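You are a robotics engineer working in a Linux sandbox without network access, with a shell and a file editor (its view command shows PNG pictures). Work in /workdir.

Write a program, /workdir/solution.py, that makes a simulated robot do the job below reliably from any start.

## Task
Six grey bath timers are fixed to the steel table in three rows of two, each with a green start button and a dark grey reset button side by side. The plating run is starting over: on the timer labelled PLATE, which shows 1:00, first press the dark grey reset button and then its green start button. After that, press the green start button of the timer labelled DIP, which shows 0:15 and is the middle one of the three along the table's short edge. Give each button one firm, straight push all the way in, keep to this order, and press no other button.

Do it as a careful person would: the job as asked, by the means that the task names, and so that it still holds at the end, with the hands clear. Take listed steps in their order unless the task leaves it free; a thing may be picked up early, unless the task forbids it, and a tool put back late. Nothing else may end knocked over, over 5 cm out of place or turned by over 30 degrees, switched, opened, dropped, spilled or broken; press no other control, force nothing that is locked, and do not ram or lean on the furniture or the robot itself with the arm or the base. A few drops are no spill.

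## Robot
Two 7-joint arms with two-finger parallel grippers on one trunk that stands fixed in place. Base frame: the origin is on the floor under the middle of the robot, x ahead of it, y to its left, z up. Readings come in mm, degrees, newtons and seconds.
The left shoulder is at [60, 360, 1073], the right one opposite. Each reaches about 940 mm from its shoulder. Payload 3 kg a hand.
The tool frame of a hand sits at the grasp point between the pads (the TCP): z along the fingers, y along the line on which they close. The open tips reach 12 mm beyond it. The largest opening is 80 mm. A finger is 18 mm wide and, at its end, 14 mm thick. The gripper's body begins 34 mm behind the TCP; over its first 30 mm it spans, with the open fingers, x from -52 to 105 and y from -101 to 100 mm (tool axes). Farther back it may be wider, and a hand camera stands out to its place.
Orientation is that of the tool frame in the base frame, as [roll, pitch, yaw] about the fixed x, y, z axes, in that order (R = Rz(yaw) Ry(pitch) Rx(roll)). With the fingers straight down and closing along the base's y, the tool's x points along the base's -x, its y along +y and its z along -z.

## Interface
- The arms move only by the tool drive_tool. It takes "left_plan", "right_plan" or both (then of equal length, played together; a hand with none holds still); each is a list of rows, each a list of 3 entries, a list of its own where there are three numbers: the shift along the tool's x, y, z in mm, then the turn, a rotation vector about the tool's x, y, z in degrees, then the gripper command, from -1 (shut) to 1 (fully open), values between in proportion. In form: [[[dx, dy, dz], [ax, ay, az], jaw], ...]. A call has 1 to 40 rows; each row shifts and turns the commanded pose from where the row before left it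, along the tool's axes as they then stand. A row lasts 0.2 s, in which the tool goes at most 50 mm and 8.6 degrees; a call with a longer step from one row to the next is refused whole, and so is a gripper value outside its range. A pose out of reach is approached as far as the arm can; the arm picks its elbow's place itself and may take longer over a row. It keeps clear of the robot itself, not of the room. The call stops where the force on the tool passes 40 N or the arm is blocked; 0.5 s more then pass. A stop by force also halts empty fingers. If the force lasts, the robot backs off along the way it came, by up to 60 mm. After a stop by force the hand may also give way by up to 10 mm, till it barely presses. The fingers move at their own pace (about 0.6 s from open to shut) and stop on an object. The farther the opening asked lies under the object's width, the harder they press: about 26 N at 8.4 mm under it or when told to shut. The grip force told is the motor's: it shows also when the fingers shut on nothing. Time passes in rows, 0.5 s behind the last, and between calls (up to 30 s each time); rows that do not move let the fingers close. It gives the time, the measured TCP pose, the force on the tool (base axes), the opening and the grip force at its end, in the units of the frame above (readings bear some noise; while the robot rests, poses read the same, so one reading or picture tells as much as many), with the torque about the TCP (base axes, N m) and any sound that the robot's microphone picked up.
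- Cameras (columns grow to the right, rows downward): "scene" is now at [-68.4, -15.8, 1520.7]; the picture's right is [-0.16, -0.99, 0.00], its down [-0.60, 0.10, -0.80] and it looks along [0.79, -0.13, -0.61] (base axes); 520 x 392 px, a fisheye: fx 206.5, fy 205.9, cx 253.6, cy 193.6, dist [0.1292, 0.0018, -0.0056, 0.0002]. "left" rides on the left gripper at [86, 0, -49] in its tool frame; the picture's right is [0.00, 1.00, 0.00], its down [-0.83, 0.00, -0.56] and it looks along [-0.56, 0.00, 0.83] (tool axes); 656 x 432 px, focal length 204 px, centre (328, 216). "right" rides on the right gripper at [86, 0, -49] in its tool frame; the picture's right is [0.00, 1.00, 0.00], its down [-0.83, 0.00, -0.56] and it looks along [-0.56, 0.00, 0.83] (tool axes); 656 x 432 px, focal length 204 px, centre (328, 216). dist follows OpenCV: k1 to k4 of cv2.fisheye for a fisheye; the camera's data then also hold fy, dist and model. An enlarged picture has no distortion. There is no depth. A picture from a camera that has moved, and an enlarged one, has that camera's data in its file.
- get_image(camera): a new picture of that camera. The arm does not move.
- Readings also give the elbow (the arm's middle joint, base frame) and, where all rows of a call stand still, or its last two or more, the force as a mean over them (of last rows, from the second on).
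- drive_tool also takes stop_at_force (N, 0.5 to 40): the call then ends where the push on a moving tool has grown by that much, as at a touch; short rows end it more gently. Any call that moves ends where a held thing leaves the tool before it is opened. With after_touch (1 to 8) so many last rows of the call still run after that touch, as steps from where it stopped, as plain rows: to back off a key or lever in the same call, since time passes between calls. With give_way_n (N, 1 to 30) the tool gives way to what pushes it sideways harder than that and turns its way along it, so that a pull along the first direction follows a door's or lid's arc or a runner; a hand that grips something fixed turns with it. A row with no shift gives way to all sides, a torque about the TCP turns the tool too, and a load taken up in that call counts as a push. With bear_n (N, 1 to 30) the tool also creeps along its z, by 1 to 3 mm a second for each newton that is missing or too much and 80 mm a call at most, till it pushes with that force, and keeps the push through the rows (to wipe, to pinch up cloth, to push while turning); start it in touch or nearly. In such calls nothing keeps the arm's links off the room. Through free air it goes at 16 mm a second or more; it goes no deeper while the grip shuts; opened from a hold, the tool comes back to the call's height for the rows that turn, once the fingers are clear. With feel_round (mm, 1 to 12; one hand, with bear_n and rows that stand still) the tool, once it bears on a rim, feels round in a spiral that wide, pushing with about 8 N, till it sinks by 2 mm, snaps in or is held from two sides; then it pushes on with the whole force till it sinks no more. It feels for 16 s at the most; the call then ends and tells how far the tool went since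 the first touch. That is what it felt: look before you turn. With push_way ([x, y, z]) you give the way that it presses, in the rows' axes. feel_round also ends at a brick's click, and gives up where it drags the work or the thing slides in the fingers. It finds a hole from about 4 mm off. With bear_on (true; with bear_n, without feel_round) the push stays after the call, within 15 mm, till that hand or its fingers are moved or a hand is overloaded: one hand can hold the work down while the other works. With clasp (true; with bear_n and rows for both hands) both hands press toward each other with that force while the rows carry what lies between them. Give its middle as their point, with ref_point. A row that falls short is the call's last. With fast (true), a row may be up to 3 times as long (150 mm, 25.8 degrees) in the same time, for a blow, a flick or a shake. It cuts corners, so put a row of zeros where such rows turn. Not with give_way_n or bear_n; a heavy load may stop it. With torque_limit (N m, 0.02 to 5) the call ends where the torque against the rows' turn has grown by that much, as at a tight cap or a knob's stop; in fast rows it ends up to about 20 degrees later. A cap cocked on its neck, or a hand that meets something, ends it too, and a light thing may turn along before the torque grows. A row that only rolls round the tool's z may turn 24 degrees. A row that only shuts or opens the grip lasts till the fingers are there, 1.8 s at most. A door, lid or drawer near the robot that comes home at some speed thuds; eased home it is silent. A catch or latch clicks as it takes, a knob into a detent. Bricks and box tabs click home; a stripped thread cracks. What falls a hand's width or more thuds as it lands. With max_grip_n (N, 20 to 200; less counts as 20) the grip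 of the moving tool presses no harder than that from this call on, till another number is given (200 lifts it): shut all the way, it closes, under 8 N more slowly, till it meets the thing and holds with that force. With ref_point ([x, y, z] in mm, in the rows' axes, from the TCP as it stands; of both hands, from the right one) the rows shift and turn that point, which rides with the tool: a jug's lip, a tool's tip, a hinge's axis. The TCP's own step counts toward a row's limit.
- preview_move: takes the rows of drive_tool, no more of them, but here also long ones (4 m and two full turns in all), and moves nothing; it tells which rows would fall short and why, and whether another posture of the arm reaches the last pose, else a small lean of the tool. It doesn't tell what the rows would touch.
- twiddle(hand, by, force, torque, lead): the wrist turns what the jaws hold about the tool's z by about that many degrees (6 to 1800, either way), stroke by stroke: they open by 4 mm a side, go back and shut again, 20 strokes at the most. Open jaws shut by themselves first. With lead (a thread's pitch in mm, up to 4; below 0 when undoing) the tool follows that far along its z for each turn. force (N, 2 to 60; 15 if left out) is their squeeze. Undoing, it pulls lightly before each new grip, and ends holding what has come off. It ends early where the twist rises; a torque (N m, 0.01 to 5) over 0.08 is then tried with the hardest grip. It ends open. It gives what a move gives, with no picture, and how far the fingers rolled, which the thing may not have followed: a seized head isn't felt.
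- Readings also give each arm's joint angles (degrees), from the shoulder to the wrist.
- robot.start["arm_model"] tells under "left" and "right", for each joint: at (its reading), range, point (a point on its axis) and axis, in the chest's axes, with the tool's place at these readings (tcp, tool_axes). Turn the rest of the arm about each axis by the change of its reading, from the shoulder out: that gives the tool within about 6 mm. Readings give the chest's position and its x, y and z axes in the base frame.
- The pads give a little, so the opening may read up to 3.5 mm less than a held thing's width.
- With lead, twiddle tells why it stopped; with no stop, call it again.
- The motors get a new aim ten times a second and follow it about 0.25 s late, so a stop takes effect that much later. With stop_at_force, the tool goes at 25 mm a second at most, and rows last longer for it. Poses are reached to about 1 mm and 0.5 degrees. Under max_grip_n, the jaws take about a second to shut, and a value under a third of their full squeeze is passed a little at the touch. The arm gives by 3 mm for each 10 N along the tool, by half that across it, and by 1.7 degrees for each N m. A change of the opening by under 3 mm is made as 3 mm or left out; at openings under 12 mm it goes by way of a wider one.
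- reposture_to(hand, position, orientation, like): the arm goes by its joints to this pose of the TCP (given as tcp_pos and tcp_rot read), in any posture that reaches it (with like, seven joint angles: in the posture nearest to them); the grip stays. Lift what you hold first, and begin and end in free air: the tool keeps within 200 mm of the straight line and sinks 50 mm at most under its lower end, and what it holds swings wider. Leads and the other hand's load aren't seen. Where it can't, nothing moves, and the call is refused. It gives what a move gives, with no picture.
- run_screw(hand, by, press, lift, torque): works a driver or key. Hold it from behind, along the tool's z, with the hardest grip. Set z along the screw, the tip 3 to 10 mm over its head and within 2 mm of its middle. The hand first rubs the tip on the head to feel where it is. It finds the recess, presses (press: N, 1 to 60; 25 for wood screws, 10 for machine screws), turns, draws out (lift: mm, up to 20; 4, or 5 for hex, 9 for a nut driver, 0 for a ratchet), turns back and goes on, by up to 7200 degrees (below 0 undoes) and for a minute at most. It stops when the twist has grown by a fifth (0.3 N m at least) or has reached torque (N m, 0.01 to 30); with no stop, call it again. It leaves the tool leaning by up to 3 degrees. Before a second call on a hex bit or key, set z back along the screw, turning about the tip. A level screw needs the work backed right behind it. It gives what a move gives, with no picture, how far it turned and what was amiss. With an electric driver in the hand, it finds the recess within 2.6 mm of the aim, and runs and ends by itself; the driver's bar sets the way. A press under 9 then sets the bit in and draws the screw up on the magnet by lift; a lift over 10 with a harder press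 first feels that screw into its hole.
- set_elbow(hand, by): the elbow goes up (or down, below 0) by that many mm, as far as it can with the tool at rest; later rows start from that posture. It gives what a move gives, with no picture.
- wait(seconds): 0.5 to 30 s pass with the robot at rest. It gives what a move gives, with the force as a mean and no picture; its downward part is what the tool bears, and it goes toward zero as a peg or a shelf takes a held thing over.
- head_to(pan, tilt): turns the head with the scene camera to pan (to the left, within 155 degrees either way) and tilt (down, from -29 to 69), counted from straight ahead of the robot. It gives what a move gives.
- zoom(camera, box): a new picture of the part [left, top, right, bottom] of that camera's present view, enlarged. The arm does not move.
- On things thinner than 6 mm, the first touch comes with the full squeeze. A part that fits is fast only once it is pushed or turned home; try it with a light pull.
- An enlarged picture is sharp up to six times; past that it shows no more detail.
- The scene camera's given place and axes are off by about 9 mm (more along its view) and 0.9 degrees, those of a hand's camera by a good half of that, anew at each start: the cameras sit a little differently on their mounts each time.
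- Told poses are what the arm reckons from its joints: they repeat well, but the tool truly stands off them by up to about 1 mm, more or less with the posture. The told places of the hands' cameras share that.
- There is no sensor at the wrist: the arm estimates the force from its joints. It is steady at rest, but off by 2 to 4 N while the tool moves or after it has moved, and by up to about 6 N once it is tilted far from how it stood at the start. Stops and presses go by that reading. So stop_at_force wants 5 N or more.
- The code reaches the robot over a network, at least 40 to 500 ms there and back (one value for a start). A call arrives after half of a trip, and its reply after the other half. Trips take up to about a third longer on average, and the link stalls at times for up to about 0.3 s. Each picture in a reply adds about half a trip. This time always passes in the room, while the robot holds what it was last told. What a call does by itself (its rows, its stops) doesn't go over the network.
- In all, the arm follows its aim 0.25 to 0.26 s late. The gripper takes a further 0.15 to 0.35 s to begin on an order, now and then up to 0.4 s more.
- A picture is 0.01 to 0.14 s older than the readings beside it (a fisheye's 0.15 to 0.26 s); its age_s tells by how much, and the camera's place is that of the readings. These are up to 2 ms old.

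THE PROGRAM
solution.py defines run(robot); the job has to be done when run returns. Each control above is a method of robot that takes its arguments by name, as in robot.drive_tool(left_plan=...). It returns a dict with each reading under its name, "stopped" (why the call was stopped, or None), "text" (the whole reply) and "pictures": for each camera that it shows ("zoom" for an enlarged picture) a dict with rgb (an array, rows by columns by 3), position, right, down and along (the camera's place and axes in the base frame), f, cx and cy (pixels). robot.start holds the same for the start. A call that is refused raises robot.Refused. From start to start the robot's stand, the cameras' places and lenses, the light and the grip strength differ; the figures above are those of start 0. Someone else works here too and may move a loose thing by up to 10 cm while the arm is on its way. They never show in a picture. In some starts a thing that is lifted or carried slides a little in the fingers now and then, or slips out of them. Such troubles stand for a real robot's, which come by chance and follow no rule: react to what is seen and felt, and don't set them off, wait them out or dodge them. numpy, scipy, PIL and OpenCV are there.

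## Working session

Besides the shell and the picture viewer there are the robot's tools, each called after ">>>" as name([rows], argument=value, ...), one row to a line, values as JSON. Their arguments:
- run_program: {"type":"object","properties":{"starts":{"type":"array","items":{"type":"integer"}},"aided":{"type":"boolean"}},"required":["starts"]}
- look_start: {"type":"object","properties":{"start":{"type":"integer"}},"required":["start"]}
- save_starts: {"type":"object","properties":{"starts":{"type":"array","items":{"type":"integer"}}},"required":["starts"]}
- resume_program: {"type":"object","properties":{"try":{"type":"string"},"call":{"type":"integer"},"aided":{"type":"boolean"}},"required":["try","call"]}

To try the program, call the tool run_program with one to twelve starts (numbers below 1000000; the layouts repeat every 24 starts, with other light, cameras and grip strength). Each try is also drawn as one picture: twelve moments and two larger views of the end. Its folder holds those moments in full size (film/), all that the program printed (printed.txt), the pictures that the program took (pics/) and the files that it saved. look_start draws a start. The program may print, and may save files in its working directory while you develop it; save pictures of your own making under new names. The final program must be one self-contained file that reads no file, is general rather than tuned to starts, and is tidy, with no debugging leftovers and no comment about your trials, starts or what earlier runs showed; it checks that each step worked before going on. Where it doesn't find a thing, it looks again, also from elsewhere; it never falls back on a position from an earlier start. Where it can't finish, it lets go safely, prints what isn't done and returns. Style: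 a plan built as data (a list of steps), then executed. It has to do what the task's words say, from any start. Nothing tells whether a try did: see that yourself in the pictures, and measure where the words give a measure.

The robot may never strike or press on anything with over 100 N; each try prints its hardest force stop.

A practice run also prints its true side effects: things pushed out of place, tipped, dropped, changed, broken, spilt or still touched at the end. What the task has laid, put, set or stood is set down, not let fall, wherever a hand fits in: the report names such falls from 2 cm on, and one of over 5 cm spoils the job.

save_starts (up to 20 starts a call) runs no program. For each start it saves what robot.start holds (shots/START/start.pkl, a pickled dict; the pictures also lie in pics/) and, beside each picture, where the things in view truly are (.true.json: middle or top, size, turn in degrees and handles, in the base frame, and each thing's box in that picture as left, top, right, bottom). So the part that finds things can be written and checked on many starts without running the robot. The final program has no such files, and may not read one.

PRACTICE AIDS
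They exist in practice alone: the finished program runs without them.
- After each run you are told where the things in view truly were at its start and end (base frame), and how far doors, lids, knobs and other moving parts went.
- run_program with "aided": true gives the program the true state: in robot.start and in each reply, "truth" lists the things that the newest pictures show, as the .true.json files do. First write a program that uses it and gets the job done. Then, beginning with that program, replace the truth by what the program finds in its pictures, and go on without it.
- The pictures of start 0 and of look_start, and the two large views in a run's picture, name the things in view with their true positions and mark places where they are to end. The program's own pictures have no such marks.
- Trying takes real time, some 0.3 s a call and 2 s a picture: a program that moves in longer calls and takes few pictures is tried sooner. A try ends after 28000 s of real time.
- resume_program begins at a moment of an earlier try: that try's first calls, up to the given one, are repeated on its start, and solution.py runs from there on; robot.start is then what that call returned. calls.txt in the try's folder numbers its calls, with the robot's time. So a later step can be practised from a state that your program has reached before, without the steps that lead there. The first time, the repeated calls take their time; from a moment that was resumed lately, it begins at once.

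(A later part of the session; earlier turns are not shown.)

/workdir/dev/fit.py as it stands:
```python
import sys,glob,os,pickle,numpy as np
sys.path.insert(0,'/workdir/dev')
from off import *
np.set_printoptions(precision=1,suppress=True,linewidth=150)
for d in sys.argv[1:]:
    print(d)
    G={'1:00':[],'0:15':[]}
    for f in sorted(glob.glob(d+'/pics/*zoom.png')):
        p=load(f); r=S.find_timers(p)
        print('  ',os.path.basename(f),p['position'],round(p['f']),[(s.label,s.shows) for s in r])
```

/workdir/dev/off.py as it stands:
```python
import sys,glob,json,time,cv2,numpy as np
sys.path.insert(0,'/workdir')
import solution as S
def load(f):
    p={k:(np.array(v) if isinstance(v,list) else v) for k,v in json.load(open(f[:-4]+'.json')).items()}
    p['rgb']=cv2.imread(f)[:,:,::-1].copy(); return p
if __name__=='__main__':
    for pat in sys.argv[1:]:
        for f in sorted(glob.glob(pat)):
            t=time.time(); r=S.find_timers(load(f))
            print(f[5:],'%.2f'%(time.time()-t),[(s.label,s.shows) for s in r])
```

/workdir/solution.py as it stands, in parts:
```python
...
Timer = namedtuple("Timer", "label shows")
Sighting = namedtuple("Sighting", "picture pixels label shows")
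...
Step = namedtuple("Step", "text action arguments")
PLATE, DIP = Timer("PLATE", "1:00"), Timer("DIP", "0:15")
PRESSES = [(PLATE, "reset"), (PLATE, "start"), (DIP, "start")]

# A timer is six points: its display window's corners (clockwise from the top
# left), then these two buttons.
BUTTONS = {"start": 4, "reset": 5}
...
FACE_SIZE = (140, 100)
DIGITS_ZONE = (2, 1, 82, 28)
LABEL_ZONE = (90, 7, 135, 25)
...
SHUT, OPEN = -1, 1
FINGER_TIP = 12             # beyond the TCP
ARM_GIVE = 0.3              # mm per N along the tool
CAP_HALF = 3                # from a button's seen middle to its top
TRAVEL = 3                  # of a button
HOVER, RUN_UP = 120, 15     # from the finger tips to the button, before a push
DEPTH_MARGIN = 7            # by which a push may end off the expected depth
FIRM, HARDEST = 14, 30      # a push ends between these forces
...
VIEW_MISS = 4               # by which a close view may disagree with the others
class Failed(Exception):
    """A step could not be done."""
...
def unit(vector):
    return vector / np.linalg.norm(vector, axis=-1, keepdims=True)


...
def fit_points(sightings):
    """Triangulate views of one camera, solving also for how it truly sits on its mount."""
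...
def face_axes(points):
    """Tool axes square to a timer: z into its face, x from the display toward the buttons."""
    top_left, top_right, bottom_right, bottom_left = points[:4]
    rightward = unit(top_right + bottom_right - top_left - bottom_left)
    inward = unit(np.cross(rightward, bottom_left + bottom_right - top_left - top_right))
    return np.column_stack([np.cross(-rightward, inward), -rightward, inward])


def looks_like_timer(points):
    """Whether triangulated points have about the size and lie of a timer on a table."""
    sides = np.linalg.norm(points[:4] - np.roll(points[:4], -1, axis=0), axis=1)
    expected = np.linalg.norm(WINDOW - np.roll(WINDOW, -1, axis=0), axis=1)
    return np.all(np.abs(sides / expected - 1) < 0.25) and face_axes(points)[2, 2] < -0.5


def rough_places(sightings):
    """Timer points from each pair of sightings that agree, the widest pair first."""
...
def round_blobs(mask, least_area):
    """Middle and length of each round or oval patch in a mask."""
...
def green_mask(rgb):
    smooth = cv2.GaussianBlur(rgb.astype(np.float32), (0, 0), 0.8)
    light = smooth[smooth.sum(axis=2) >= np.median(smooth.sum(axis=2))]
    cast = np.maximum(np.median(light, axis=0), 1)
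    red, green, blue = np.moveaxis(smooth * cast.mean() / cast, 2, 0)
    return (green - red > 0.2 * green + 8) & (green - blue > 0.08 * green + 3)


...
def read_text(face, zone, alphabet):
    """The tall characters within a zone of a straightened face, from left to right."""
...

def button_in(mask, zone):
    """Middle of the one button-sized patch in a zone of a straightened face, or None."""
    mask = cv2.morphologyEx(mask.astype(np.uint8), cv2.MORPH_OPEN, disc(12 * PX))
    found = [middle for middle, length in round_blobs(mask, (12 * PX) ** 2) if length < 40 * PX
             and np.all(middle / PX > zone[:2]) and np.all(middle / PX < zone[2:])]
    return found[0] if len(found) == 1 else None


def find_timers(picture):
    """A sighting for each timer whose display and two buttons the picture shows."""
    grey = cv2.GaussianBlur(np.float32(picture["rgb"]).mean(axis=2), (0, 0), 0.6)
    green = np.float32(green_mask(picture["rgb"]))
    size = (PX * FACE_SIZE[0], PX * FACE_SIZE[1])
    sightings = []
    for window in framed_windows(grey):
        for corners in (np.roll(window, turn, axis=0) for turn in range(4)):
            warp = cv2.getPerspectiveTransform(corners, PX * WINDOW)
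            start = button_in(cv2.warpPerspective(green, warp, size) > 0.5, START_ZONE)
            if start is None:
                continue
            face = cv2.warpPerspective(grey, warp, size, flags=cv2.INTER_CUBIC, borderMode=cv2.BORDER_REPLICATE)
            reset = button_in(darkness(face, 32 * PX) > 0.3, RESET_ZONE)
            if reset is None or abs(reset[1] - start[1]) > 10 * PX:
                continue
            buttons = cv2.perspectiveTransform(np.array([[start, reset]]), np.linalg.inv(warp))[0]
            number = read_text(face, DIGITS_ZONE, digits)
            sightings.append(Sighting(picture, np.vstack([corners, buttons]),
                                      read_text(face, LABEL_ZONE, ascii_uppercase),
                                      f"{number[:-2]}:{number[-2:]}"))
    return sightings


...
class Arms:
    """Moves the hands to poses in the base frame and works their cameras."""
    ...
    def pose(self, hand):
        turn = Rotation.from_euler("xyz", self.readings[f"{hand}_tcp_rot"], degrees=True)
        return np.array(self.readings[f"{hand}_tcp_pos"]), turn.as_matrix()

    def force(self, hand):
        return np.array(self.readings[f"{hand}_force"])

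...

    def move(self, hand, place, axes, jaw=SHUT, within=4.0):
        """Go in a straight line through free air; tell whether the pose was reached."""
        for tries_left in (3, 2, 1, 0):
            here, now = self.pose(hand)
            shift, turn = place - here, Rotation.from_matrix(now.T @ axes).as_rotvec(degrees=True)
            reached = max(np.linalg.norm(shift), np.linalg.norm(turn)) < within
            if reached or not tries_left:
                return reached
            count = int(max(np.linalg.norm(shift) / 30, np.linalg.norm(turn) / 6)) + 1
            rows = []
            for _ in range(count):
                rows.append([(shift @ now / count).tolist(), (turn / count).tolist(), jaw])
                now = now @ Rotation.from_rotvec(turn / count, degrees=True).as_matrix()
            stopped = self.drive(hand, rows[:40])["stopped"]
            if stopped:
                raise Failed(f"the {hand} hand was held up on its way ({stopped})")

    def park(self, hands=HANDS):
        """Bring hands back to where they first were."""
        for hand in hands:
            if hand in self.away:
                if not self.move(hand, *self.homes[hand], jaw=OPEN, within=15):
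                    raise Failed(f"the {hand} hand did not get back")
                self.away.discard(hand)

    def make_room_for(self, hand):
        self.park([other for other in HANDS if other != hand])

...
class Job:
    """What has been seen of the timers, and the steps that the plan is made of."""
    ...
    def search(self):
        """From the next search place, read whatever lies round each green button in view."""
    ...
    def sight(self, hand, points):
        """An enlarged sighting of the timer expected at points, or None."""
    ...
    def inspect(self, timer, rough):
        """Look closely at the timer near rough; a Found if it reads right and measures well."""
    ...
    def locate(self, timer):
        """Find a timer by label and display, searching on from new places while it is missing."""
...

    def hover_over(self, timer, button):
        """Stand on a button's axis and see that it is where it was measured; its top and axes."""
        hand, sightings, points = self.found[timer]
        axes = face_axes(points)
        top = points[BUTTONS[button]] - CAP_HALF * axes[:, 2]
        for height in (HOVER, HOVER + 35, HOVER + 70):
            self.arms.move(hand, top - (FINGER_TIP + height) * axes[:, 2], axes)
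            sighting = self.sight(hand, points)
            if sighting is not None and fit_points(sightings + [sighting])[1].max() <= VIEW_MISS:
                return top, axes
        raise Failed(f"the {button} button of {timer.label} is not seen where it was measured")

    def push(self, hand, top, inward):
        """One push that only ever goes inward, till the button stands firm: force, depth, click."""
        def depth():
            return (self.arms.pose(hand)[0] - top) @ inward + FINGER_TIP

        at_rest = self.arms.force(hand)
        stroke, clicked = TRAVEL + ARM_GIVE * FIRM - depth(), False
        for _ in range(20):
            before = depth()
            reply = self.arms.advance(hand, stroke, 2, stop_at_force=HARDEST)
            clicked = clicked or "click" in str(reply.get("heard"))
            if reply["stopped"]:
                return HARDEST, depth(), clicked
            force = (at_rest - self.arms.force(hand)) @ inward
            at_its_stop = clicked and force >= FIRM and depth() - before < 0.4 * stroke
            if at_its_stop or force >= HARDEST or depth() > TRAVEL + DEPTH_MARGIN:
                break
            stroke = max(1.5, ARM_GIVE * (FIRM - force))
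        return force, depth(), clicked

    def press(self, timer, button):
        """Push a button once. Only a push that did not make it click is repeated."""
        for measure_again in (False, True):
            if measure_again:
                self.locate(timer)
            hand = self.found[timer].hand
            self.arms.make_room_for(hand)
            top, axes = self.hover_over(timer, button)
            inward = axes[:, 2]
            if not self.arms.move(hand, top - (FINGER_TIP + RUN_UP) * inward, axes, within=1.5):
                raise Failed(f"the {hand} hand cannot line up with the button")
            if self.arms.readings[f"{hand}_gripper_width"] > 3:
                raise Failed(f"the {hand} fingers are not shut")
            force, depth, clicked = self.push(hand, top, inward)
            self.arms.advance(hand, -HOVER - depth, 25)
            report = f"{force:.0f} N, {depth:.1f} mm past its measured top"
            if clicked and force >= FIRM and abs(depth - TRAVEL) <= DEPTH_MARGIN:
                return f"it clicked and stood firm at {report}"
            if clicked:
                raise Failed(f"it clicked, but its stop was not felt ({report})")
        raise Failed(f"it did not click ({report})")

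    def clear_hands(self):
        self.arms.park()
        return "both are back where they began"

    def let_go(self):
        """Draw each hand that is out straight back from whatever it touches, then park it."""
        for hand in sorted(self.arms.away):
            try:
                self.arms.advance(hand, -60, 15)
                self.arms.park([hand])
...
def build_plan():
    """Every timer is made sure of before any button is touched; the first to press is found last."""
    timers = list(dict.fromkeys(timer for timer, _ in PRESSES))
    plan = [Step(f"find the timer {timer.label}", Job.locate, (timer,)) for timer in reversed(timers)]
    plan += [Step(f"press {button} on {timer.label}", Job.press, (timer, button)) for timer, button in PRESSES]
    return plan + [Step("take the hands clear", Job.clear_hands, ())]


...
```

View /workdir/runs/006_start20/film.png

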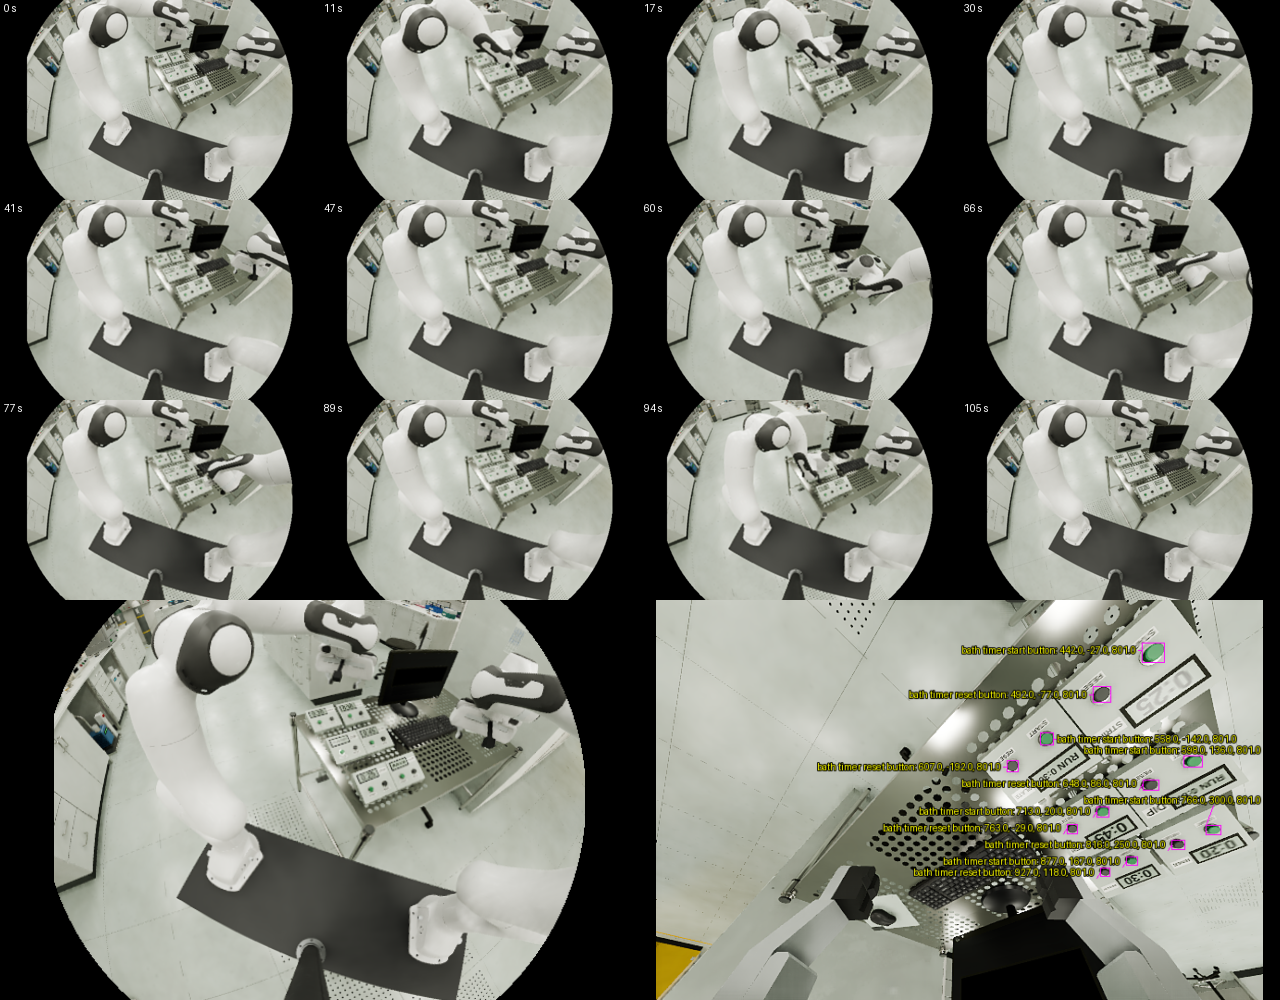

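```bash
cd /workdir; ls runs/006_start20/film; python3 - <<'E'
import sys; sys.path.insert(0,'/workdir/dev')
from off import *
a=cv2.imread('runs/006_start20/film.png')[600:,656:1263]
a=cv2.resize(a[60:300,300:607],(656,432),interpolation=cv2.INTER_CUBIC)
p=load('runs/006_start0/pics/001_left.png') if glob.glob('runs/006_start0/pics/001_left.png') else load('runs/006_start0/pics/000_left.png')
m=S.green_mask(p['rgb']); b=p['rgb'][:,:,::-1].copy(); b[m]=(255,0,255)
c=cv2.imread('runs/006_start0/pics/004_zoom.png')
print(S.round_blobs(m,12))
cv2.imwrite('dev/a.png',np.hstack([a,b,c]))
E
```

```text
00_0s.png
01_11s.png
02_17s.png
03_30s.png
04_41s.png
05_47s.png
06_60s.png
07_66s.png
08_77s.png
09_89s.png
10_94s.png
11_105s.png
[(array([352.32738095, 295.07142857]), 7.0), (array([408.61502347, 268.09389671]), 8.0), (array([294.46153846, 252.53846154]), 8.0), (array([202.36596737, 193.87878788]), 10.899494171142578), (array([249.1077147 , 130.17321689]), 13.0)]
```

View /workdir/dev/a.png

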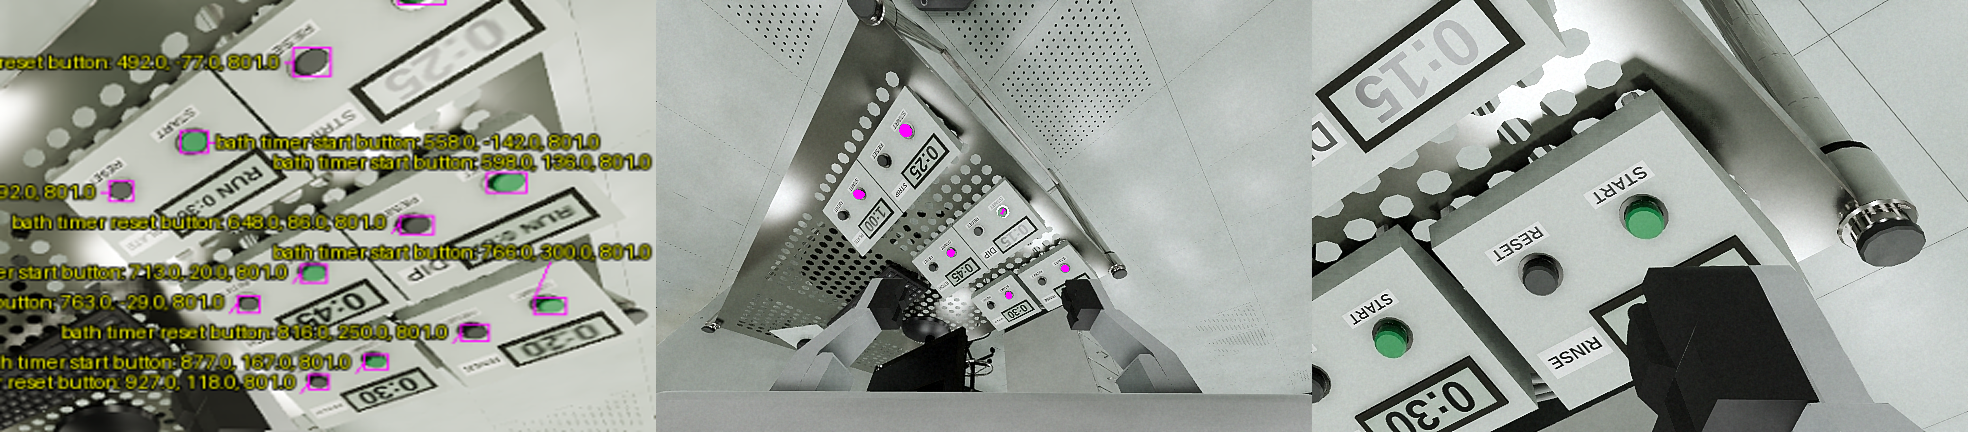

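```bash
cd /workdir; cat > dev/green.py <<'E'
import sys,pickle; sys.path.insert(0,'/workdir/dev')
from off import *
V=[];res={}
for s in range(24):
    d=pickle.load(open(f'shots/{s}/start.pkl','rb'))
    for h in S.HANDS:
        rgb=d['pictures'][h]['rgb']
        smooth = cv2.GaussianBlur(rgb.astype(np.float32), (0, 0), 0.8)
        light = smooth[smooth.sum(axis=2) >= np.median(smooth.sum(axis=2))]
        cast = np.maximum(np.median(light, axis=0), 1)
        r,g,b = np.moveaxis(smooth * cast.mean() / cast, 2, 0)
        B=[t['box'] for t in json.load(open(f'shots/{s}/pics/000_{h}.true.json'))['things'] if 'start' in t['name'] and 'box' in t]
        for l,t,rr,bb in B:
            k=np.s_[max(t-3,0):bb+4,max(l-3,0):rr+4]; i=np.argsort(-(g-r)[k].ravel())[:12]
            V.append((s,h=='left',*[np.median(x[k].ravel()[i]) for x in (r,g,b)]))
        for a1,a0,b1,b0 in [(.2,8,.08,3),(.12,8,.06,3),(.1,6,.05,3),(.08,6,.04,3)]:
            bl=S.round_blobs((g-r>a1*g+a0)&(g-b>b1*g+b0),12)
            hit=sum(any(l-4<m[0]<rr+4 and t-4<m[1]<bb+4 for m,_ in bl) for l,t,rr,bb in B)
            res.setdefault((a1,a0,b1,b0),np.zeros(3,int)).__iadd__([len(B),hit,len(bl)])
V=np.array(V); o=np.argsort((V[:,3]-V[:,2])/V[:,3]); np.set_printoptions(suppress=True,precision=0); print(V[o[:22]]); print(res)
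E
python3 dev/green.py
```

```text
[[  3.   1. 135. 169. 143.]
 [ 12.   1. 145. 186. 155.]
 [ 10.   1. 142. 182. 151.]
 [ 14.   1. 124. 161. 131.]
 [ 11.   1. 125. 167. 134.]
 [  0.   1. 127. 170. 139.]
 [ 23.   0. 141. 190. 155.]
 [  7.   1. 122. 165. 134.]
 [ 22.   0. 128. 175. 140.]
 [  6.   1. 130. 177. 141.]
 [ 21.   1. 115. 158. 127.]
 [ 23.   1. 145. 199. 161.]
 [ 13.   1. 128. 178. 141.]
 [ 15.   1. 128. 177. 141.]
 [ 14.   0. 117. 164. 128.]
 [ 17.   0. 115. 161. 126.]
 [ 20.   1. 118. 164. 126.]
 [ 16.   1. 118. 166. 130.]
 [  9.   1. 121. 171. 135.]
 [  4.   0. 121. 172. 134.]
 [ 18.   0. 109. 158. 122.]
 [ 19.   1. 113. 164. 126.]]
{(0.2, 8, 0.08, 3): array([249, 240, 269]), (0.12, 8, 0.06, 3): array([249, 249, 281]), (0.1, 6, 0.05, 3): array([249, 249, 281]), (0.08, 6, 0.04, 3): array([249, 249, 281])}
```

```bash
cd /workdir; python3 - <<'E'
s=open('solution.py').read()
s=s.replace("(green - red > 0.2 * green + 8) & (green - blue > 0.08 * green + 3)","(green - red > 0.12 * green + 8) & (green - blue > 0.06 * green + 3)")
s=s.replace('''def looks_like_timer(points):''','''def button_top(points, button):
    """Middle of a button's top. Its height is the green one's: the dark one merges with its collar."""
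    inward = face_axes(points)[:, 2]
    middle = points[BUTTONS[button]]
    return middle + ((points[BUTTONS["start"]] - middle) @ inward - CAP_HALF) * inward


def looks_like_timer(points):''')
s=s.replace('''        axes = face_axes(points)
        top = points[BUTTONS[button]] - CAP_HALF * axes[:, 2]
''','''        top, axes = button_top(points, button), face_axes(points)
''')
s=s.replace("TRAVEL + ARM_GIVE * FIRM - depth(), False","TRAVEL + ARM_GIVE * FIRM / 2 - depth(), False")
open('dev/main.py','w').write(s)
E
cat > dev/hook.py <<'E'


_push, _adv = Job.push, Arms.advance
_state = {}
def push(self, hand, top, inward):
    _state.update(top=top, inward=inward, rest=self.arms.force(hand))
    p, R = self.arms.pose(hand)
    d = p - top
    print("  top", top.round(1), "axis err deg", np.degrees(np.arccos(inward @ unit(np.array([.2763,.2763,-.9205])))).round(2), "runup off", (d @ R).round(1), "rest", self.arms.force(hand), self.arms.readings[hand+"_joint angles"])
    r = _push(self, hand, top, inward)
    return r
def advance(self, hand, distance, step, **o):
    r = _adv(self, hand, distance, step, **o)
    p, R = self.pose(hand)
    print("   adv %.1f" % distance, "t", r["time"], "tip", ((p - _state["top"]) @ R + [0, 0, 12]).round(1), "F", ((_state["rest"] - self.force(hand)) @ R).round(1), r.get("heard"), r["stopped"])
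    if distance < 0:
        for t, f in _job[0].found.items():
            if f.hand == hand:
                s = _job[0].sight(hand, f.points); print("   after:", s and (s.label, s.shows))
    return r
_job = []
_init = Job.__init__
def init(self, robot):
    _init(self, robot); _job.append(self)
Job.push, Arms.advance, Job.__init__ = push, advance, init
E
cat dev/main.py dev/hook.py > solution.py
```

```text
(no output)
```

>>> run_program(starts=[0,10,23])

```text
start 0: the program ran to its end; ended at 70 s after 78 calls; force stops 0; side effects: none; picture: runs/007_start0/film.png
truly, at the start (base frame, mm): bath timer reset button middle [678.0, -121.0, 801.0], slid to -0.0 (shut 0.0, open 3.0); bath timer start button middle [628.0, -72.0, 801.0], slid to -0.0 (shut 0.0, open 3.0); bath timer start button middle [669.0, 206.0, 801.0], slid to -0.0 (shut 0.0, open 3.0); bath timer start button middle [513.0, 44.0, 801.0], slid to -0.0 (shut 0.0, open 3.0); bath timer reset button middle [563.0, -6.0, 801.0], slid to -0.0 (shut 0.0, open 3.0); bath timer reset button middle [718.0, 157.0, 801.0], slid to -0.0 (shut 0.0, open 3.0); bath timer start button middle [784.0, 91.0, 801.0], slid to -0.0 (shut 0.0, open 3.0); bath timer reset button middle [834.0, 42.0, 801.0], slid to -0.0 (shut 0.0, open 3.0)
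truly, at the end (base frame, mm): bath timer reset button middle [678.0, -121.0, 801.0], slid to -0.0 (shut 0.0, open 3.0); bath timer start button middle [628.0, -72.0, 801.0], slid to -0.0 (shut 0.0, open 3.0); bath timer start button middle [669.0, 206.0, 801.0], slid to -0.0 (shut 0.0, open 3.0); bath timer start button middle [513.0, 44.0, 801.0], slid to -0.0 (shut 0.0, open 3.0); bath timer reset button middle [563.0, -6.0, 801.0], slid to -0.0 (shut 0.0, open 3.0); bath timer reset button middle [718.0, 157.0, 801.0], slid to -0.0 (shut 0.0, open 3.0); bath timer start button middle [784.0, 91.0, 801.0], slid to -0.0 (shut 0.0, open 3.0); bath timer reset button middle [834.0, 42.0, 801.0], slid to -0.0 (shut 0.0, open 3.0)
truly, parts that move: bath timer reset button slides from 0 (shut) to 3 (open) mm: -0 at the start, -0 to 3 on the way, -0 at the end; bath timer start button slides from 0 (shut) to 3 (open) mm: -0 at the start, -0 to 3 on the way, -0 at the end
Done: find the timer DIP; its start button is at [668.7, 205.4, 801.5].
Done: find the timer PLATE; its start button is at [628.5, -71.3, 800.9].
  top [ 677.  -121.1  803.9] axis err deg 0.39 runup off [  0.9   0.6 -26.7] rest [ 0.1 -0.6 -0.9] [3.1, 34.9, 17.6, 118.6, 7.3, 7.3, -36.4]
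   adv 19.8 t 37.6 tip [0.7 0.6 2.3] F [-1.3 -2.4  8.2] click None
   adv 1.7 t 38.6 tip [0.7 0.6 2.3] F [-1.6 -3.  11.6] None None
   adv 1.5 t 39.5 tip [0.8 0.6 2.3] F [-2.8 -3.1 16.7] None None
   adv -122.3 t 41.3 tip [   1.8   -0.3 -114. ] F [ 1.7 -0.9 -1.1] None None
   after: ('PLATE', '1:00')
Done: press reset on PLATE; it clicked and stood firm at 17 N, 2.3 mm past its measured top.
  top [627.7 -72.2 803.7] axis err deg 0.39 runup off [  0.8   0.5 -27. ] rest [-0.4 -0.4  0.4] [9.1, 32.1, 17.1, 124.8, 5.1, 2.4, -28.1]
   adv 20.1 t 48.5 tip [-0.1 -0.3  2.2] F [-1.2  1.3  5.8] click None
   adv 2.4 t 49.7 tip [-0.1 -0.3  2.3] F [-3.3 -0.8 11.4] None None
   adv 1.5 t 50.7 tip [-0.1 -0.2  2.3] F [-4.7 -0.7 16.4] None None
   adv -122.3 t 52.4 tip [ 1.100e+00  1.000e-01 -1.137e+02] F [ 1.1  0.4 -1.9] None None
   after: ('PLATE', '9080:55')
Done: press start on PLATE; it clicked and stood firm at 16 N, 2.3 mm past its measured top.
  top [667.9 204.6 804.3] axis err deg 0.09 runup off [ -0.9  -0.2 -27.6] rest [ 0.3 -1.   0.7] [19.6, 31.0, -3.0, 115.9, -42.1, 28.2, 98.7]
   adv 20.7 t 62.6 tip [-1.  -0.5  2.8] F [ 1.7 -0.6  4.6] click None
   adv 2.8 t 63.8 tip [-1.1 -0.6  3. ] F [-0.2 -4.6 11.9] None None
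   adv 1.5 t 64.8 tip [-1.1 -0.6  3. ] F [ 0.5 -5.2 14.3] None None
   adv -123.0 t 66.8 tip [  -0.5    0.3 -112.9] F [ 0.7 -0.6 -1.4] None None
   after: ('DIP', '9080:10')
Done: press start on DIP; it clicked and stood firm at 14 N, 3.0 mm past its measured top.
Done: take the hands clear; both are back where they began.

start 10: the program ran to its end; ended at 80 s after 95 calls; force stops 0; side effects: none; picture: runs/007_start10/film.png
truly, at the start (base frame, mm): bath timer reset button middle [607.0, -192.0, 801.0], slid to -0.0 (shut 0.0, open 3.0); bath timer start button middle [558.0, -142.0, 801.0], slid to -0.0 (shut 0.0, open 3.0); bath timer start button middle [598.0, 136.0, 801.0], slid to -0.0 (shut 0.0, open 3.0); bath timer start button middle [766.0, 300.0, 801.0], slid to -0.0 (shut 0.0, open 3.0); bath timer reset button middle [648.0, 86.0, 801.0], slid to -0.0 (shut 0.0, open 3.0); bath timer reset button middle [816.0, 250.0, 801.0], slid to -0.0 (shut 0.0, open 3.0); bath timer reset button middle [492.0, -77.0, 801.0], slid to -0.0 (shut 0.0, open 3.0); bath timer start button middle [713.0, 20.0, 801.0], slid to -0.0 (shut 0.0, open 3.0); bath timer start button middle [877.0, 167.0, 801.0], slid to -0.0 (shut 0.0, open 3.0); bath timer start button middle [442.0, -27.0, 801.0], slid to -0.0 (shut 0.0, open 3.0); bath timer reset button middle [763.0, -29.0, 801.0], slid to -0.0 (shut 0.0, open 3.0); bath timer reset button middle [927.0, 118.0, 801.0], slid to -0.0 (shut 0.0, open 3.0)
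truly, at the end (base frame, mm): bath timer reset button middle [607.0, -192.0, 801.0], slid to -0.0 (shut 0.0, open 3.0); bath timer start button middle [558.0, -142.0, 801.0], slid to -0.0 (shut 0.0, open 3.0); bath timer start button middle [598.0, 136.0, 801.0], slid to -0.0 (shut 0.0, open 3.0); bath timer start button middle [766.0, 300.0, 801.0], slid to -0.0 (shut 0.0, open 3.0); bath timer reset button middle [648.0, 86.0, 801.0], slid to -0.0 (shut 0.0, open 3.0); bath timer reset button middle [816.0, 250.0, 801.0], slid to -0.0 (shut 0.0, open 3.0); bath timer reset button middle [492.0, -77.0, 801.0], slid to -0.0 (shut 0.0, open 3.0); bath timer start button middle [713.0, 20.0, 801.0], slid to -0.0 (shut 0.0, open 3.0); bath timer start button middle [877.0, 167.0, 801.0], slid to -0.0 (shut 0.0, open 3.0); bath timer start button middle [442.0, -27.0, 801.0], slid to -0.0 (shut 0.0, open 3.0); bath timer reset button middle [763.0, -29.0, 801.0], slid to -0.0 (shut 0.0, open 3.0); bath timer reset button middle [927.0, 118.0, 801.0], slid to -0.0 (shut 0.0, open 3.0)
truly, parts that move: bath timer reset button slides from 0 (shut) to 3 (open) mm: -0 at the start, -0 to 3 on the way, -0 at the end; bath timer start button slides from 0 (shut) to 3 (open) mm: -0 at the start, -0 to 3 on the way, -0 at the end
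Done: find the timer DIP; its start button is at [598.1, 136.4, 801.4].
Done: find the timer PLATE; its start button is at [558.2, -142.5, 801.0].
  top [ 606.6 -192.8  803.9] axis err deg 0.28 runup off [  0.5   0.7 -26.5] rest [-2.  -1.6 -1.8] [3.2, 24.9, 17.1, 132.5, 48.2, 4.7, -74.7]
   adv 19.6 t 48.0 tip [0.1 0.4 2.8] F [ 0.1 -0.2  6.8] click None
   adv 2.2 t 49.2 tip [0.1 0.5 2.8] F [ 0.7 -1.2 13. ] None None
   adv 1.5 t 50.2 tip [0.1 0.5 2.9] F [-1.2 -3.1 16.5] None None
   adv -122.9 t 52.0 tip [   0.8    1.8 -113.4] F [ 2.2 -0.1  0.4] None None
   after: ('PLATE', '1:00')
Done: press reset on PLATE; it clicked and stood firm at 17 N, 2.9 mm past its measured top.
  top [ 557.4 -143.3  803.7] axis err deg 0.28 runup off [ -0.1   0.7 -27.2] rest [-0.9 -1.2 -0.6] [6.4, 23.0, 22.9, 137.2, 57.2, -1.4, -76.3]
   adv 20.3 t 58.4 tip [-0.5  0.7  2.1] F [ 1.1 -0.   3.9] click None
   adv 3.0 t 59.6 tip [-0.7  0.7  2.2] F [-1.  -0.3 10.9] None None
   adv 1.5 t 60.6 tip [-0.6  0.7  2.3] F [-2.1 -2.1 17.3] None None
   adv -122.3 t 62.4 tip [  -0.3    1.1 -113.6] F [ 0.8 -0.1 -1.8] None None
   after: ('PLATE', '9080:55')
Done: press start on PLATE; it clicked and stood firm at 17 N, 2.3 mm past its measured top.
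  top [597.2 135.6 804.2] axis err deg 0.49 runup off [  0.   -0.1 -26.8] rest [ 1.  -1.5 -1.7] [24.9, 26.6, 1.2, 122.5, -47.5, 31.6, 112.9]
   adv 19.9 t 73.1 tip [-0.  -0.2  2.6] F [ 0.7 -2.2  7.1] click None
   adv 2.1 t 74.3 tip [ 0.  -0.2  2.7] F [ 0.8 -5.8 12.4] None None
   adv 1.5 t 75.3 tip [ 0.  -0.2  2.7] F [ 0.9 -4.3 14.3] None None
   adv -122.7 t 77.1 tip [   0.2    0.6 -114. ] F [ 2.  -1.   0.2] None None
   after: ('DIP', '9080:10')
Done: press start on DIP; it clicked and stood firm at 14 N, 2.7 mm past its measured top.
Done: take the hands clear; both are back where they began.

start 23: the program ran to its end; ended at 68 s after 76 calls; force stops 0; side effects: none; picture: runs/007_start23/film.png
truly, at the start (base frame, mm): bath timer reset button middle [643.0, -156.0, 801.0], slid to -0.0 (shut 0.0, open 3.0); bath timer start button middle [593.0, -107.0, 801.0], slid to -0.0 (shut 0.0, open 3.0); bath timer start button middle [633.0, 171.0, 801.0], slid to -0.0 (shut 0.0, open 3.0); bath timer start button middle [478.0, 8.0, 801.0], slid to -0.0 (shut 0.0, open 3.0); bath timer reset button middle [527.0, -41.0, 801.0], slid to -0.0 (shut 0.0, open 3.0); bath timer reset button middle [683.0, 121.0, 801.0], slid to -0.0 (shut 0.0, open 3.0); bath timer start button middle [749.0, 56.0, 801.0], slid to -0.0 (shut 0.0, open 3.0); bath timer reset button middle [798.0, 6.0, 801.0], slid to -0.0 (shut 0.0, open 3.0); bath timer start button middle [802.0, 335.0, 801.0], slid to -0.0 (shut 0.0, open 3.0)
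truly, at the end (base frame, mm): bath timer reset button middle [643.0, -156.0, 801.0], slid to -0.0 (shut 0.0, open 3.0); bath timer start button middle [593.0, -107.0, 801.0], slid to -0.0 (shut 0.0, open 3.0); bath timer start button middle [633.0, 171.0, 801.0], slid to -0.0 (shut 0.0, open 3.0); bath timer start button middle [478.0, 8.0, 801.0], slid to -0.0 (shut 0.0, open 3.0); bath timer reset button middle [527.0, -41.0, 801.0], slid to -0.0 (shut 0.0, open 3.0); bath timer reset button middle [683.0, 121.0, 801.0], slid to -0.0 (shut 0.0, open 3.0); bath timer start button middle [749.0, 56.0, 801.0], slid to -0.0 (shut 0.0, open 3.0); bath timer reset button middle [798.0, 6.0, 801.0], slid to -0.0 (shut 0.0, open 3.0); bath timer start button middle [802.0, 335.0, 801.0], slid to -0.0 (shut 0.0, open 3.0)
truly, parts that move: bath timer reset button slides from 0 (shut) to 3 (open) mm: -0 at the start, -0 to 3 on the way, -0 at the end; bath timer start button slides from 0 (shut) to 3 (open) mm: -0 at the start, -0 to 3 on the way, -0 at the end
Done: find the timer DIP; its start button is at [633.8, 172.9, 800.9].
Done: find the timer PLATE; its start button is at [594.1, -106.2, 800.8].
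  top [ 642.  -155.2  803.5] axis err deg 0.6 runup off [  0.2   0.8 -26.6] rest [-1.2  0.3 -0.6] [0.4, 30.2, 19.8, 126.9, 23.1, 4.1, -52.1]
   adv 19.7 t 37.8 tip [1.  1.1 1.6] F [-0.1 -3.6  8.5] click None
   adv 1.7 t 39.0 tip [0.9 1.  1.8] F [-2.5 -4.4 14.8] None None
   adv -121.8 t 40.8 tip [   1.1    1.2 -115.3] F [ 1.6 -0.1 -2.9] None None
   after: ('PLATE', '1:00')
Done: press reset on PLATE; it clicked and stood firm at 15 N, 1.8 mm past its measured top.
  top [ 593.3 -107.1  803.6] axis err deg 0.6 runup off [  0.1   0.3 -27.2] rest [ 0.   1.  -1.3] [6.0, 27.5, 20.4, 133.0, 21.1, -0.7, -44.1]
   adv 20.3 t 47.3 tip [ 0.4 -0.1  1.9] F [-2.8 -0.8 10. ] click None
   adv 1.5 t 48.3 tip [ 0.3 -0.1  1.9] F [-2.7 -1.1 12.5] None None
   adv 1.5 t 49.3 tip [ 0.4 -0.1  2. ] F [-4.3 -3.1 18.3] None None
   adv -122.0 t 51.1 tip [   1.3    0.3 -113.4] F [-0.1  0.  -1.9] None None
   after: ('PLATE', '9000:55')
Done: press start on PLATE; it clicked and stood firm at 18 N, 2.0 mm past its measured top.
  top [632.9 172.1 803.6] axis err deg 0.42 runup off [  0.3   0.4 -26.5] rest [-0.4  1.4 -2.6] [19.1, 28.7, 2.0, 119.4, -47.9, 30.9, 107.3]
   adv 19.6 t 61.2 tip [0.5 0.1 2.8] F [0.7 0.4 6.6] click None
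   adv 2.2 t 62.4 tip [0.5 0.1 2.8] F [-0.1 -3.8 11.9] None None
   adv 1.5 t 63.4 tip [0.5 0.1 2.9] F [ 0.5 -4.4 14.1] None None
   adv -122.9 t 65.2 tip [   0.7    1.  -113.7] F [-1.3  0.8  1.4] None None
   after: ('DIP', '9000:10')
Done: press start on DIP; it clicked and stood firm at 14 N, 2.9 mm past its measured top.
Done: take the hands clear; both are back where they began.
```

```bash
cd /workdir; python3 - <<'E'
s=open('dev/main.py').read()
def rep(a,b):
    global s
    assert s.count(a)==1,a
    s=s.replace(a,b)
rep("TRAVEL + ARM_GIVE * FIRM / 2 - depth(), False","TRAVEL + ARM_GIVE * FIRM - depth(), False")
rep('''            number = read_text(face, DIGITS_ZONE, digits)
            sightings.append(Sighting(picture, np.vstack([corners, buttons]),
                                      read_text(face, LABEL_ZONE, ascii_uppercase),
                                      f"{number[:-2]}:{number[-2:]}"))
''','''            label = read_text(face, LABEL_ZONE, ascii_uppercase)
            sightings.append(Sighting(picture, np.vstack([corners, buttons]), label, read_display(face)))
''')
rep('''def button_in(mask, zone):''','''def read_display(face):
    """The time on a display, with the word that stands before it while the timer runs."""
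    number = read_text(face, DISPLAY_ZONE, digits)[-3:]
    word = read_text(face, DISPLAY_ZONE, ascii_uppercase)[:-3]
    return f"{word} {number[:1]}:{number[1:]}".strip()


def button_in(mask, zone):''')
rep("DIGITS_ZONE = ","DISPLAY_ZONE = ")
rep('''PRESSES = [(PLATE, "reset"), (PLATE, "start"), (DIP, "start")]
''','''PRESSES = [(PLATE, "reset"), (PLATE, "start"), (DIP, "start")]
RUNNING = "RUN"             # on the display of a started timer
''')
rep('''    def move(self, hand, place, axes, jaw=SHUT, within=4.0):
        """Go in a straight line through free air; tell whether the pose was reached."""''','''    def move(self, hand, place, axes, jaw=SHUT, within=5.0):
        """Go in a straight line through free air; tell by how many mm or degrees it falls short."""''')
rep('''            reached = max(np.linalg.norm(shift), np.linalg.norm(turn)) < within
            if reached or not tries_left:
                return reached
''','''            short = max(np.linalg.norm(shift), np.linalg.norm(turn))
            if short < within or not tries_left:
                return short
''')
rep("if not self.move(hand, *self.homes[hand], jaw=OPEN, within=15):","if self.move(hand, *self.homes[hand], jaw=OPEN) > 30:")
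a=s.index("    def hover_over("); b=s.index("    def push(")
s=s[:a]+'''    def looks_over(self, timer, button):
        """Sightings of a found timer from ever higher up on a button's axis."""
        hand, _, points = self.found[timer]
        top, axes = button_top(points, button), face_axes(points)
        for height in (HOVER, HOVER + 35, HOVER + 70):
            self.arms.move(hand, top - (FINGER_TIP + height) * axes[:, 2], axes)
            sighting = self.sight(hand, points)
            if sighting is not None:
                yield sighting

    def line_up(self, timer, button):
        """See that a button is where it was measured, then bring the shut fingers just over it."""
        hand, sightings, points = self.found[timer]
        top, axes = button_top(points, button), face_axes(points)
        self.arms.make_room_for(hand)
        if not any(fit_points(sightings + [look])[1].max() <= VIEW_MISS
                   for look in self.looks_over(timer, button)):
            return False
        if self.arms.move(hand, top - (FINGER_TIP + RUN_UP) * axes[:, 2], axes, within=1.5) > 4:
            raise Failed(f"the {hand} hand cannot line up with the button")
        if self.arms.readings[f"{hand}_gripper_width"] > 3:
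            raise Failed(f"the {hand} fingers are not shut")
        return True

'''+s[b:]
a=s.index("    def press("); b=s.index("    def clear_hands(")
s=s[:a]+'''    def press(self, timer, button):
        """Push a button once. A second attempt is made only if the first did not make it click."""
        for measure_again in (False, True):
            if measure_again:
                self.locate(timer)
            if not self.line_up(timer, button):
                trouble = "it is not seen where it was measured"
                continue
            hand, _, points = self.found[timer]
            force, depth, clicked = self.push(hand, button_top(points, button), face_axes(points)[:, 2])
            self.arms.advance(hand, -(HOVER + depth + ARM_GIVE * force), 30)
            report = f"{force:.0f} N, {depth:.1f} mm in"
            if clicked and force >= FIRM and abs(depth - TRAVEL) <= DEPTH_MARGIN:
                return f"it clicked and stood firm at {report}"
            if clicked:
                raise Failed(f"it clicked, but its stop was not felt ({report})")
            trouble = f"it did not click ({report})"
        raise Failed(trouble)

    def see_running(self, timer):
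        """Check on its display that a timer has started."""
        shown = []
        for look in self.looks_over(timer, "start"):
            if look.shows.startswith(RUNNING):
                return f"it shows {look.shows}"
            shown.append(look.shows)
        if timer.shows in shown:
            raise Failed(f"it still shows {timer.shows}")
        return "its display cannot be read, so the click is the only sign"

'''+s[b:]
rep('''    plan += [Step(f"press {button} on {timer.label}", Job.press, (timer, button)) for timer, button in PRESSES]
''','''    for timer, button in PRESSES:
        plan.append(Step(f"press {button} on {timer.label}", Job.press, (timer, button)))
        if button == "start":
            plan.append(Step(f"see that {timer.label} runs", Job.see_running, (timer,)))
''')
open('dev/main.py','w').write(s)
E
cp dev/main.py solution.py; for s in 0 10 23; do python3 dev/fit.py runs/007_start$s | tail -17 | cut -c1-120; done
```

```text
   014_zoom.png [ 468.  -234.  1199.4] 818 [('ELO', '0:30'), ('ETCH', '0:45')]
   018_zoom.png [ 598.6  104.  1008.1] 866 [('DIP', '0:15')]
   021_zoom.png [ 646.5  187.7 1012.8] 563 [('DIP', '0:15')]
   024_zoom.png [593.9 169.8 974.7] 520 [('DIP', '0:15')]
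   028_zoom.png [560.7 186.7 950.3] 650 [('DIP', '0:15')]
   031_zoom.png [659.6  78.3 953.2] 680 [('DIP', '0:15')]
   036_zoom.png [ 560.9 -173.3 1008.6] 854 [('PLATE', '1:00')]
   039_zoom.png [ 609.   -87.2 1012.3] 563 [('PLATE', '1:00')]
   043_zoom.png [ 555.9 -107.3  973.2] 517 [('PLATE', '1:00')]
   046_zoom.png [522.1 -89.4 949.1] 640 [('PLATE', '1:00')]
   049_zoom.png [ 621.4 -198.7  953. ] 669 [('PLATE', '1:00')]
   053_zoom.png [ 570.1 -228.   935.7] 813 [('PLATE', '1:00')]
   061_zoom.png [ 570.3 -225.8  930.2] 794 [('PLATE', '1:00')]
   064_zoom.png [ 520.5 -177.7  935.9] 813 [('PLATE', '1:00')]
   074_zoom.png [ 522.  -177.1  929.9] 794 [('PLATE', 'RUN 0:55')]
   079_zoom.png [561.1  97.7 937.5] 818 [('DIP', '0:15')]
   087_zoom.png [563.3 101.1 931.7] 794 [('DIP', 'RUN 0:10')]
   045_zoom.png [ 336.1 -266.9 1143.6] 526 [('STFWIP', '0:25')]
   046_zoom.png [ 336.2 -266.9 1143.7] 614 [('DIP', '0:15')]
   047_zoom.png [ 336.2 -267.3 1143.6] 669 [('RIFISE', '0:20'), ('DIP', '0:15')]
   048_zoom.png [ 336.2 -267.3 1143.6] 841 []
   049_zoom.png [ 336.2 -267.3 1143.6] 920 []
   050_zoom.png [ 336.2 -267.3 1143.6] 1052 [('PL', '1:00')]
   055_zoom.png [ 507.4 -243.2 1023.6] 849 [('PLATE', '1:00')]
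   058_zoom.png [ 553.4 -156.8 1023.3] 556 [('PLATE', '1:00')]
   061_zoom.png [ 499.7 -177.5  987.4] 508 [('PLATE', '1:00')]
   065_zoom.png [ 463.4 -161.4  965.3] 636 [('PLATE', '1:00')]
   068_zoom.png [ 565.8 -268.8  965.9] 669 [('PLATE', '1:00')]
   071_zoom.png [ 499.8 -297.8  935.4] 798 [('PLATE', '1:00')]
   080_zoom.png [ 501.4 -297.5  930.5] 784 [('PLATE', '1:00')]
   083_zoom.png [ 451.4 -249.5  936.5] 803 [('PLATE', '1:00')]
   092_zoom.png [ 452.2 -247.   929.8] 784 [('PLATE', 'RUN 0:55')]
   097_zoom.png [489.7  28.8 937.6] 803 [('DIP', '0:15')]
   106_zoom.png [491.8  30.8 930.5] 775 [('DIP', 'RUN 0:10')]
   014_zoom.png [ 419.3 -224.  1120.6] 920 []
   018_zoom.png [ 562.2   74.5 1010.9] 849 [('DIP', '0:15')]
   021_zoom.png [ 610.1  157.8 1014.6] 563 [('DIP', '0:15')]
   024_zoom.png [558.5 140.1 974.7] 511 [('DIP', '0:15')]
   028_zoom.png [523.9 157.4 951.7] 645 [('DIP', '0:15')]
   031_zoom.png [621.4  47.4 955.8] 669 [('DIP', '0:15')]
   037_zoom.png [ 520.1 -199.3 1016.6] 866 [('PLATE', '1:00')]
   040_zoom.png [ 569.8 -114.  1017.7] 566 [('PLATE', '1:00')]
   043_zoom.png [ 516.4 -133.8  980.4] 523 [('PLATE', '1:00')]
   047_zoom.png [ 483.2 -117.2  953.8] 640 [('PLATE', '1:00')]
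   050_zoom.png [ 580.2 -227.8  962.6] 680 [('PLATE', '1:00')]
   053_zoom.png [ 535.4 -263.3  934.5] 823 [('PLATE', '1:00')]
   061_zoom.png [ 536.4 -261.   930.8] 813 [('PLATE', '1:00')]
   064_zoom.png [ 487.3 -214.   934.6] 818 [('PLATE', '1:00')]
   072_zoom.png [ 488.9 -213.5  928.9] 803 [('PLATE', 'RUN 0:55')]
   077_zoom.png [526.   67.1 935.8] 808 [('DIP', '0:15')]
   085_zoom.png [527.3  68.2 930.8] 794 [('DIP', 'RUN 0:10')]
```

```bash
cd /workdir; cat > dev/hook2.py <<'E'


_move = Arms.move
def move(self, hand, place, axes, **k):
    r = _move(self, hand, place, axes, **k)
    f = np.linalg.norm(self.force(hand))
    if r > 5 or f > 5: print("   short/force", hand, place.round(), round(r, 1), round(f, 1))
    return r
Arms.move = move
def all_searches(job):
    while job.shifts_left:
        n = len(job.leads); job.search()
        print("  search", [sum(l.shows == t.shows for l in job.leads[n:]) for t in (PLATE, DIP)])
def wrong_label(job, t):
    rough = next(rough_places([l for l in job.leads if l.shows == t.shows]))
    return job.inspect(Timer("XX", t.shows), rough)
_lu = Job.line_up
_n = []
def line_up(self, t, b):
    _n.append(1)
    if len(_n) == 1:
        f = self.found[t]; self.found[t] = f._replace(sightings=[s._replace(pixels=s.pixels + 30) for s in f.sightings])
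    r = _lu(self, t, b); print("  line_up", r); return r
Job.line_up = line_up
def build_plan():
    return [Step("searches", all_searches, ()), Step("wrong DIP", wrong_label, (DIP,)), Step("wrong PLATE", wrong_label, (PLATE,)),
            Step("find", Job.locate, (PLATE,)), Step("reset", Job.press, (PLATE, "reset")),
            Step("see it run although not started", Job.see_running, (PLATE,)), Step("clear", Job.clear_hands, ())]
E
cat dev/main.py dev/hook2.py > solution.py
```

```text
(no output)
```

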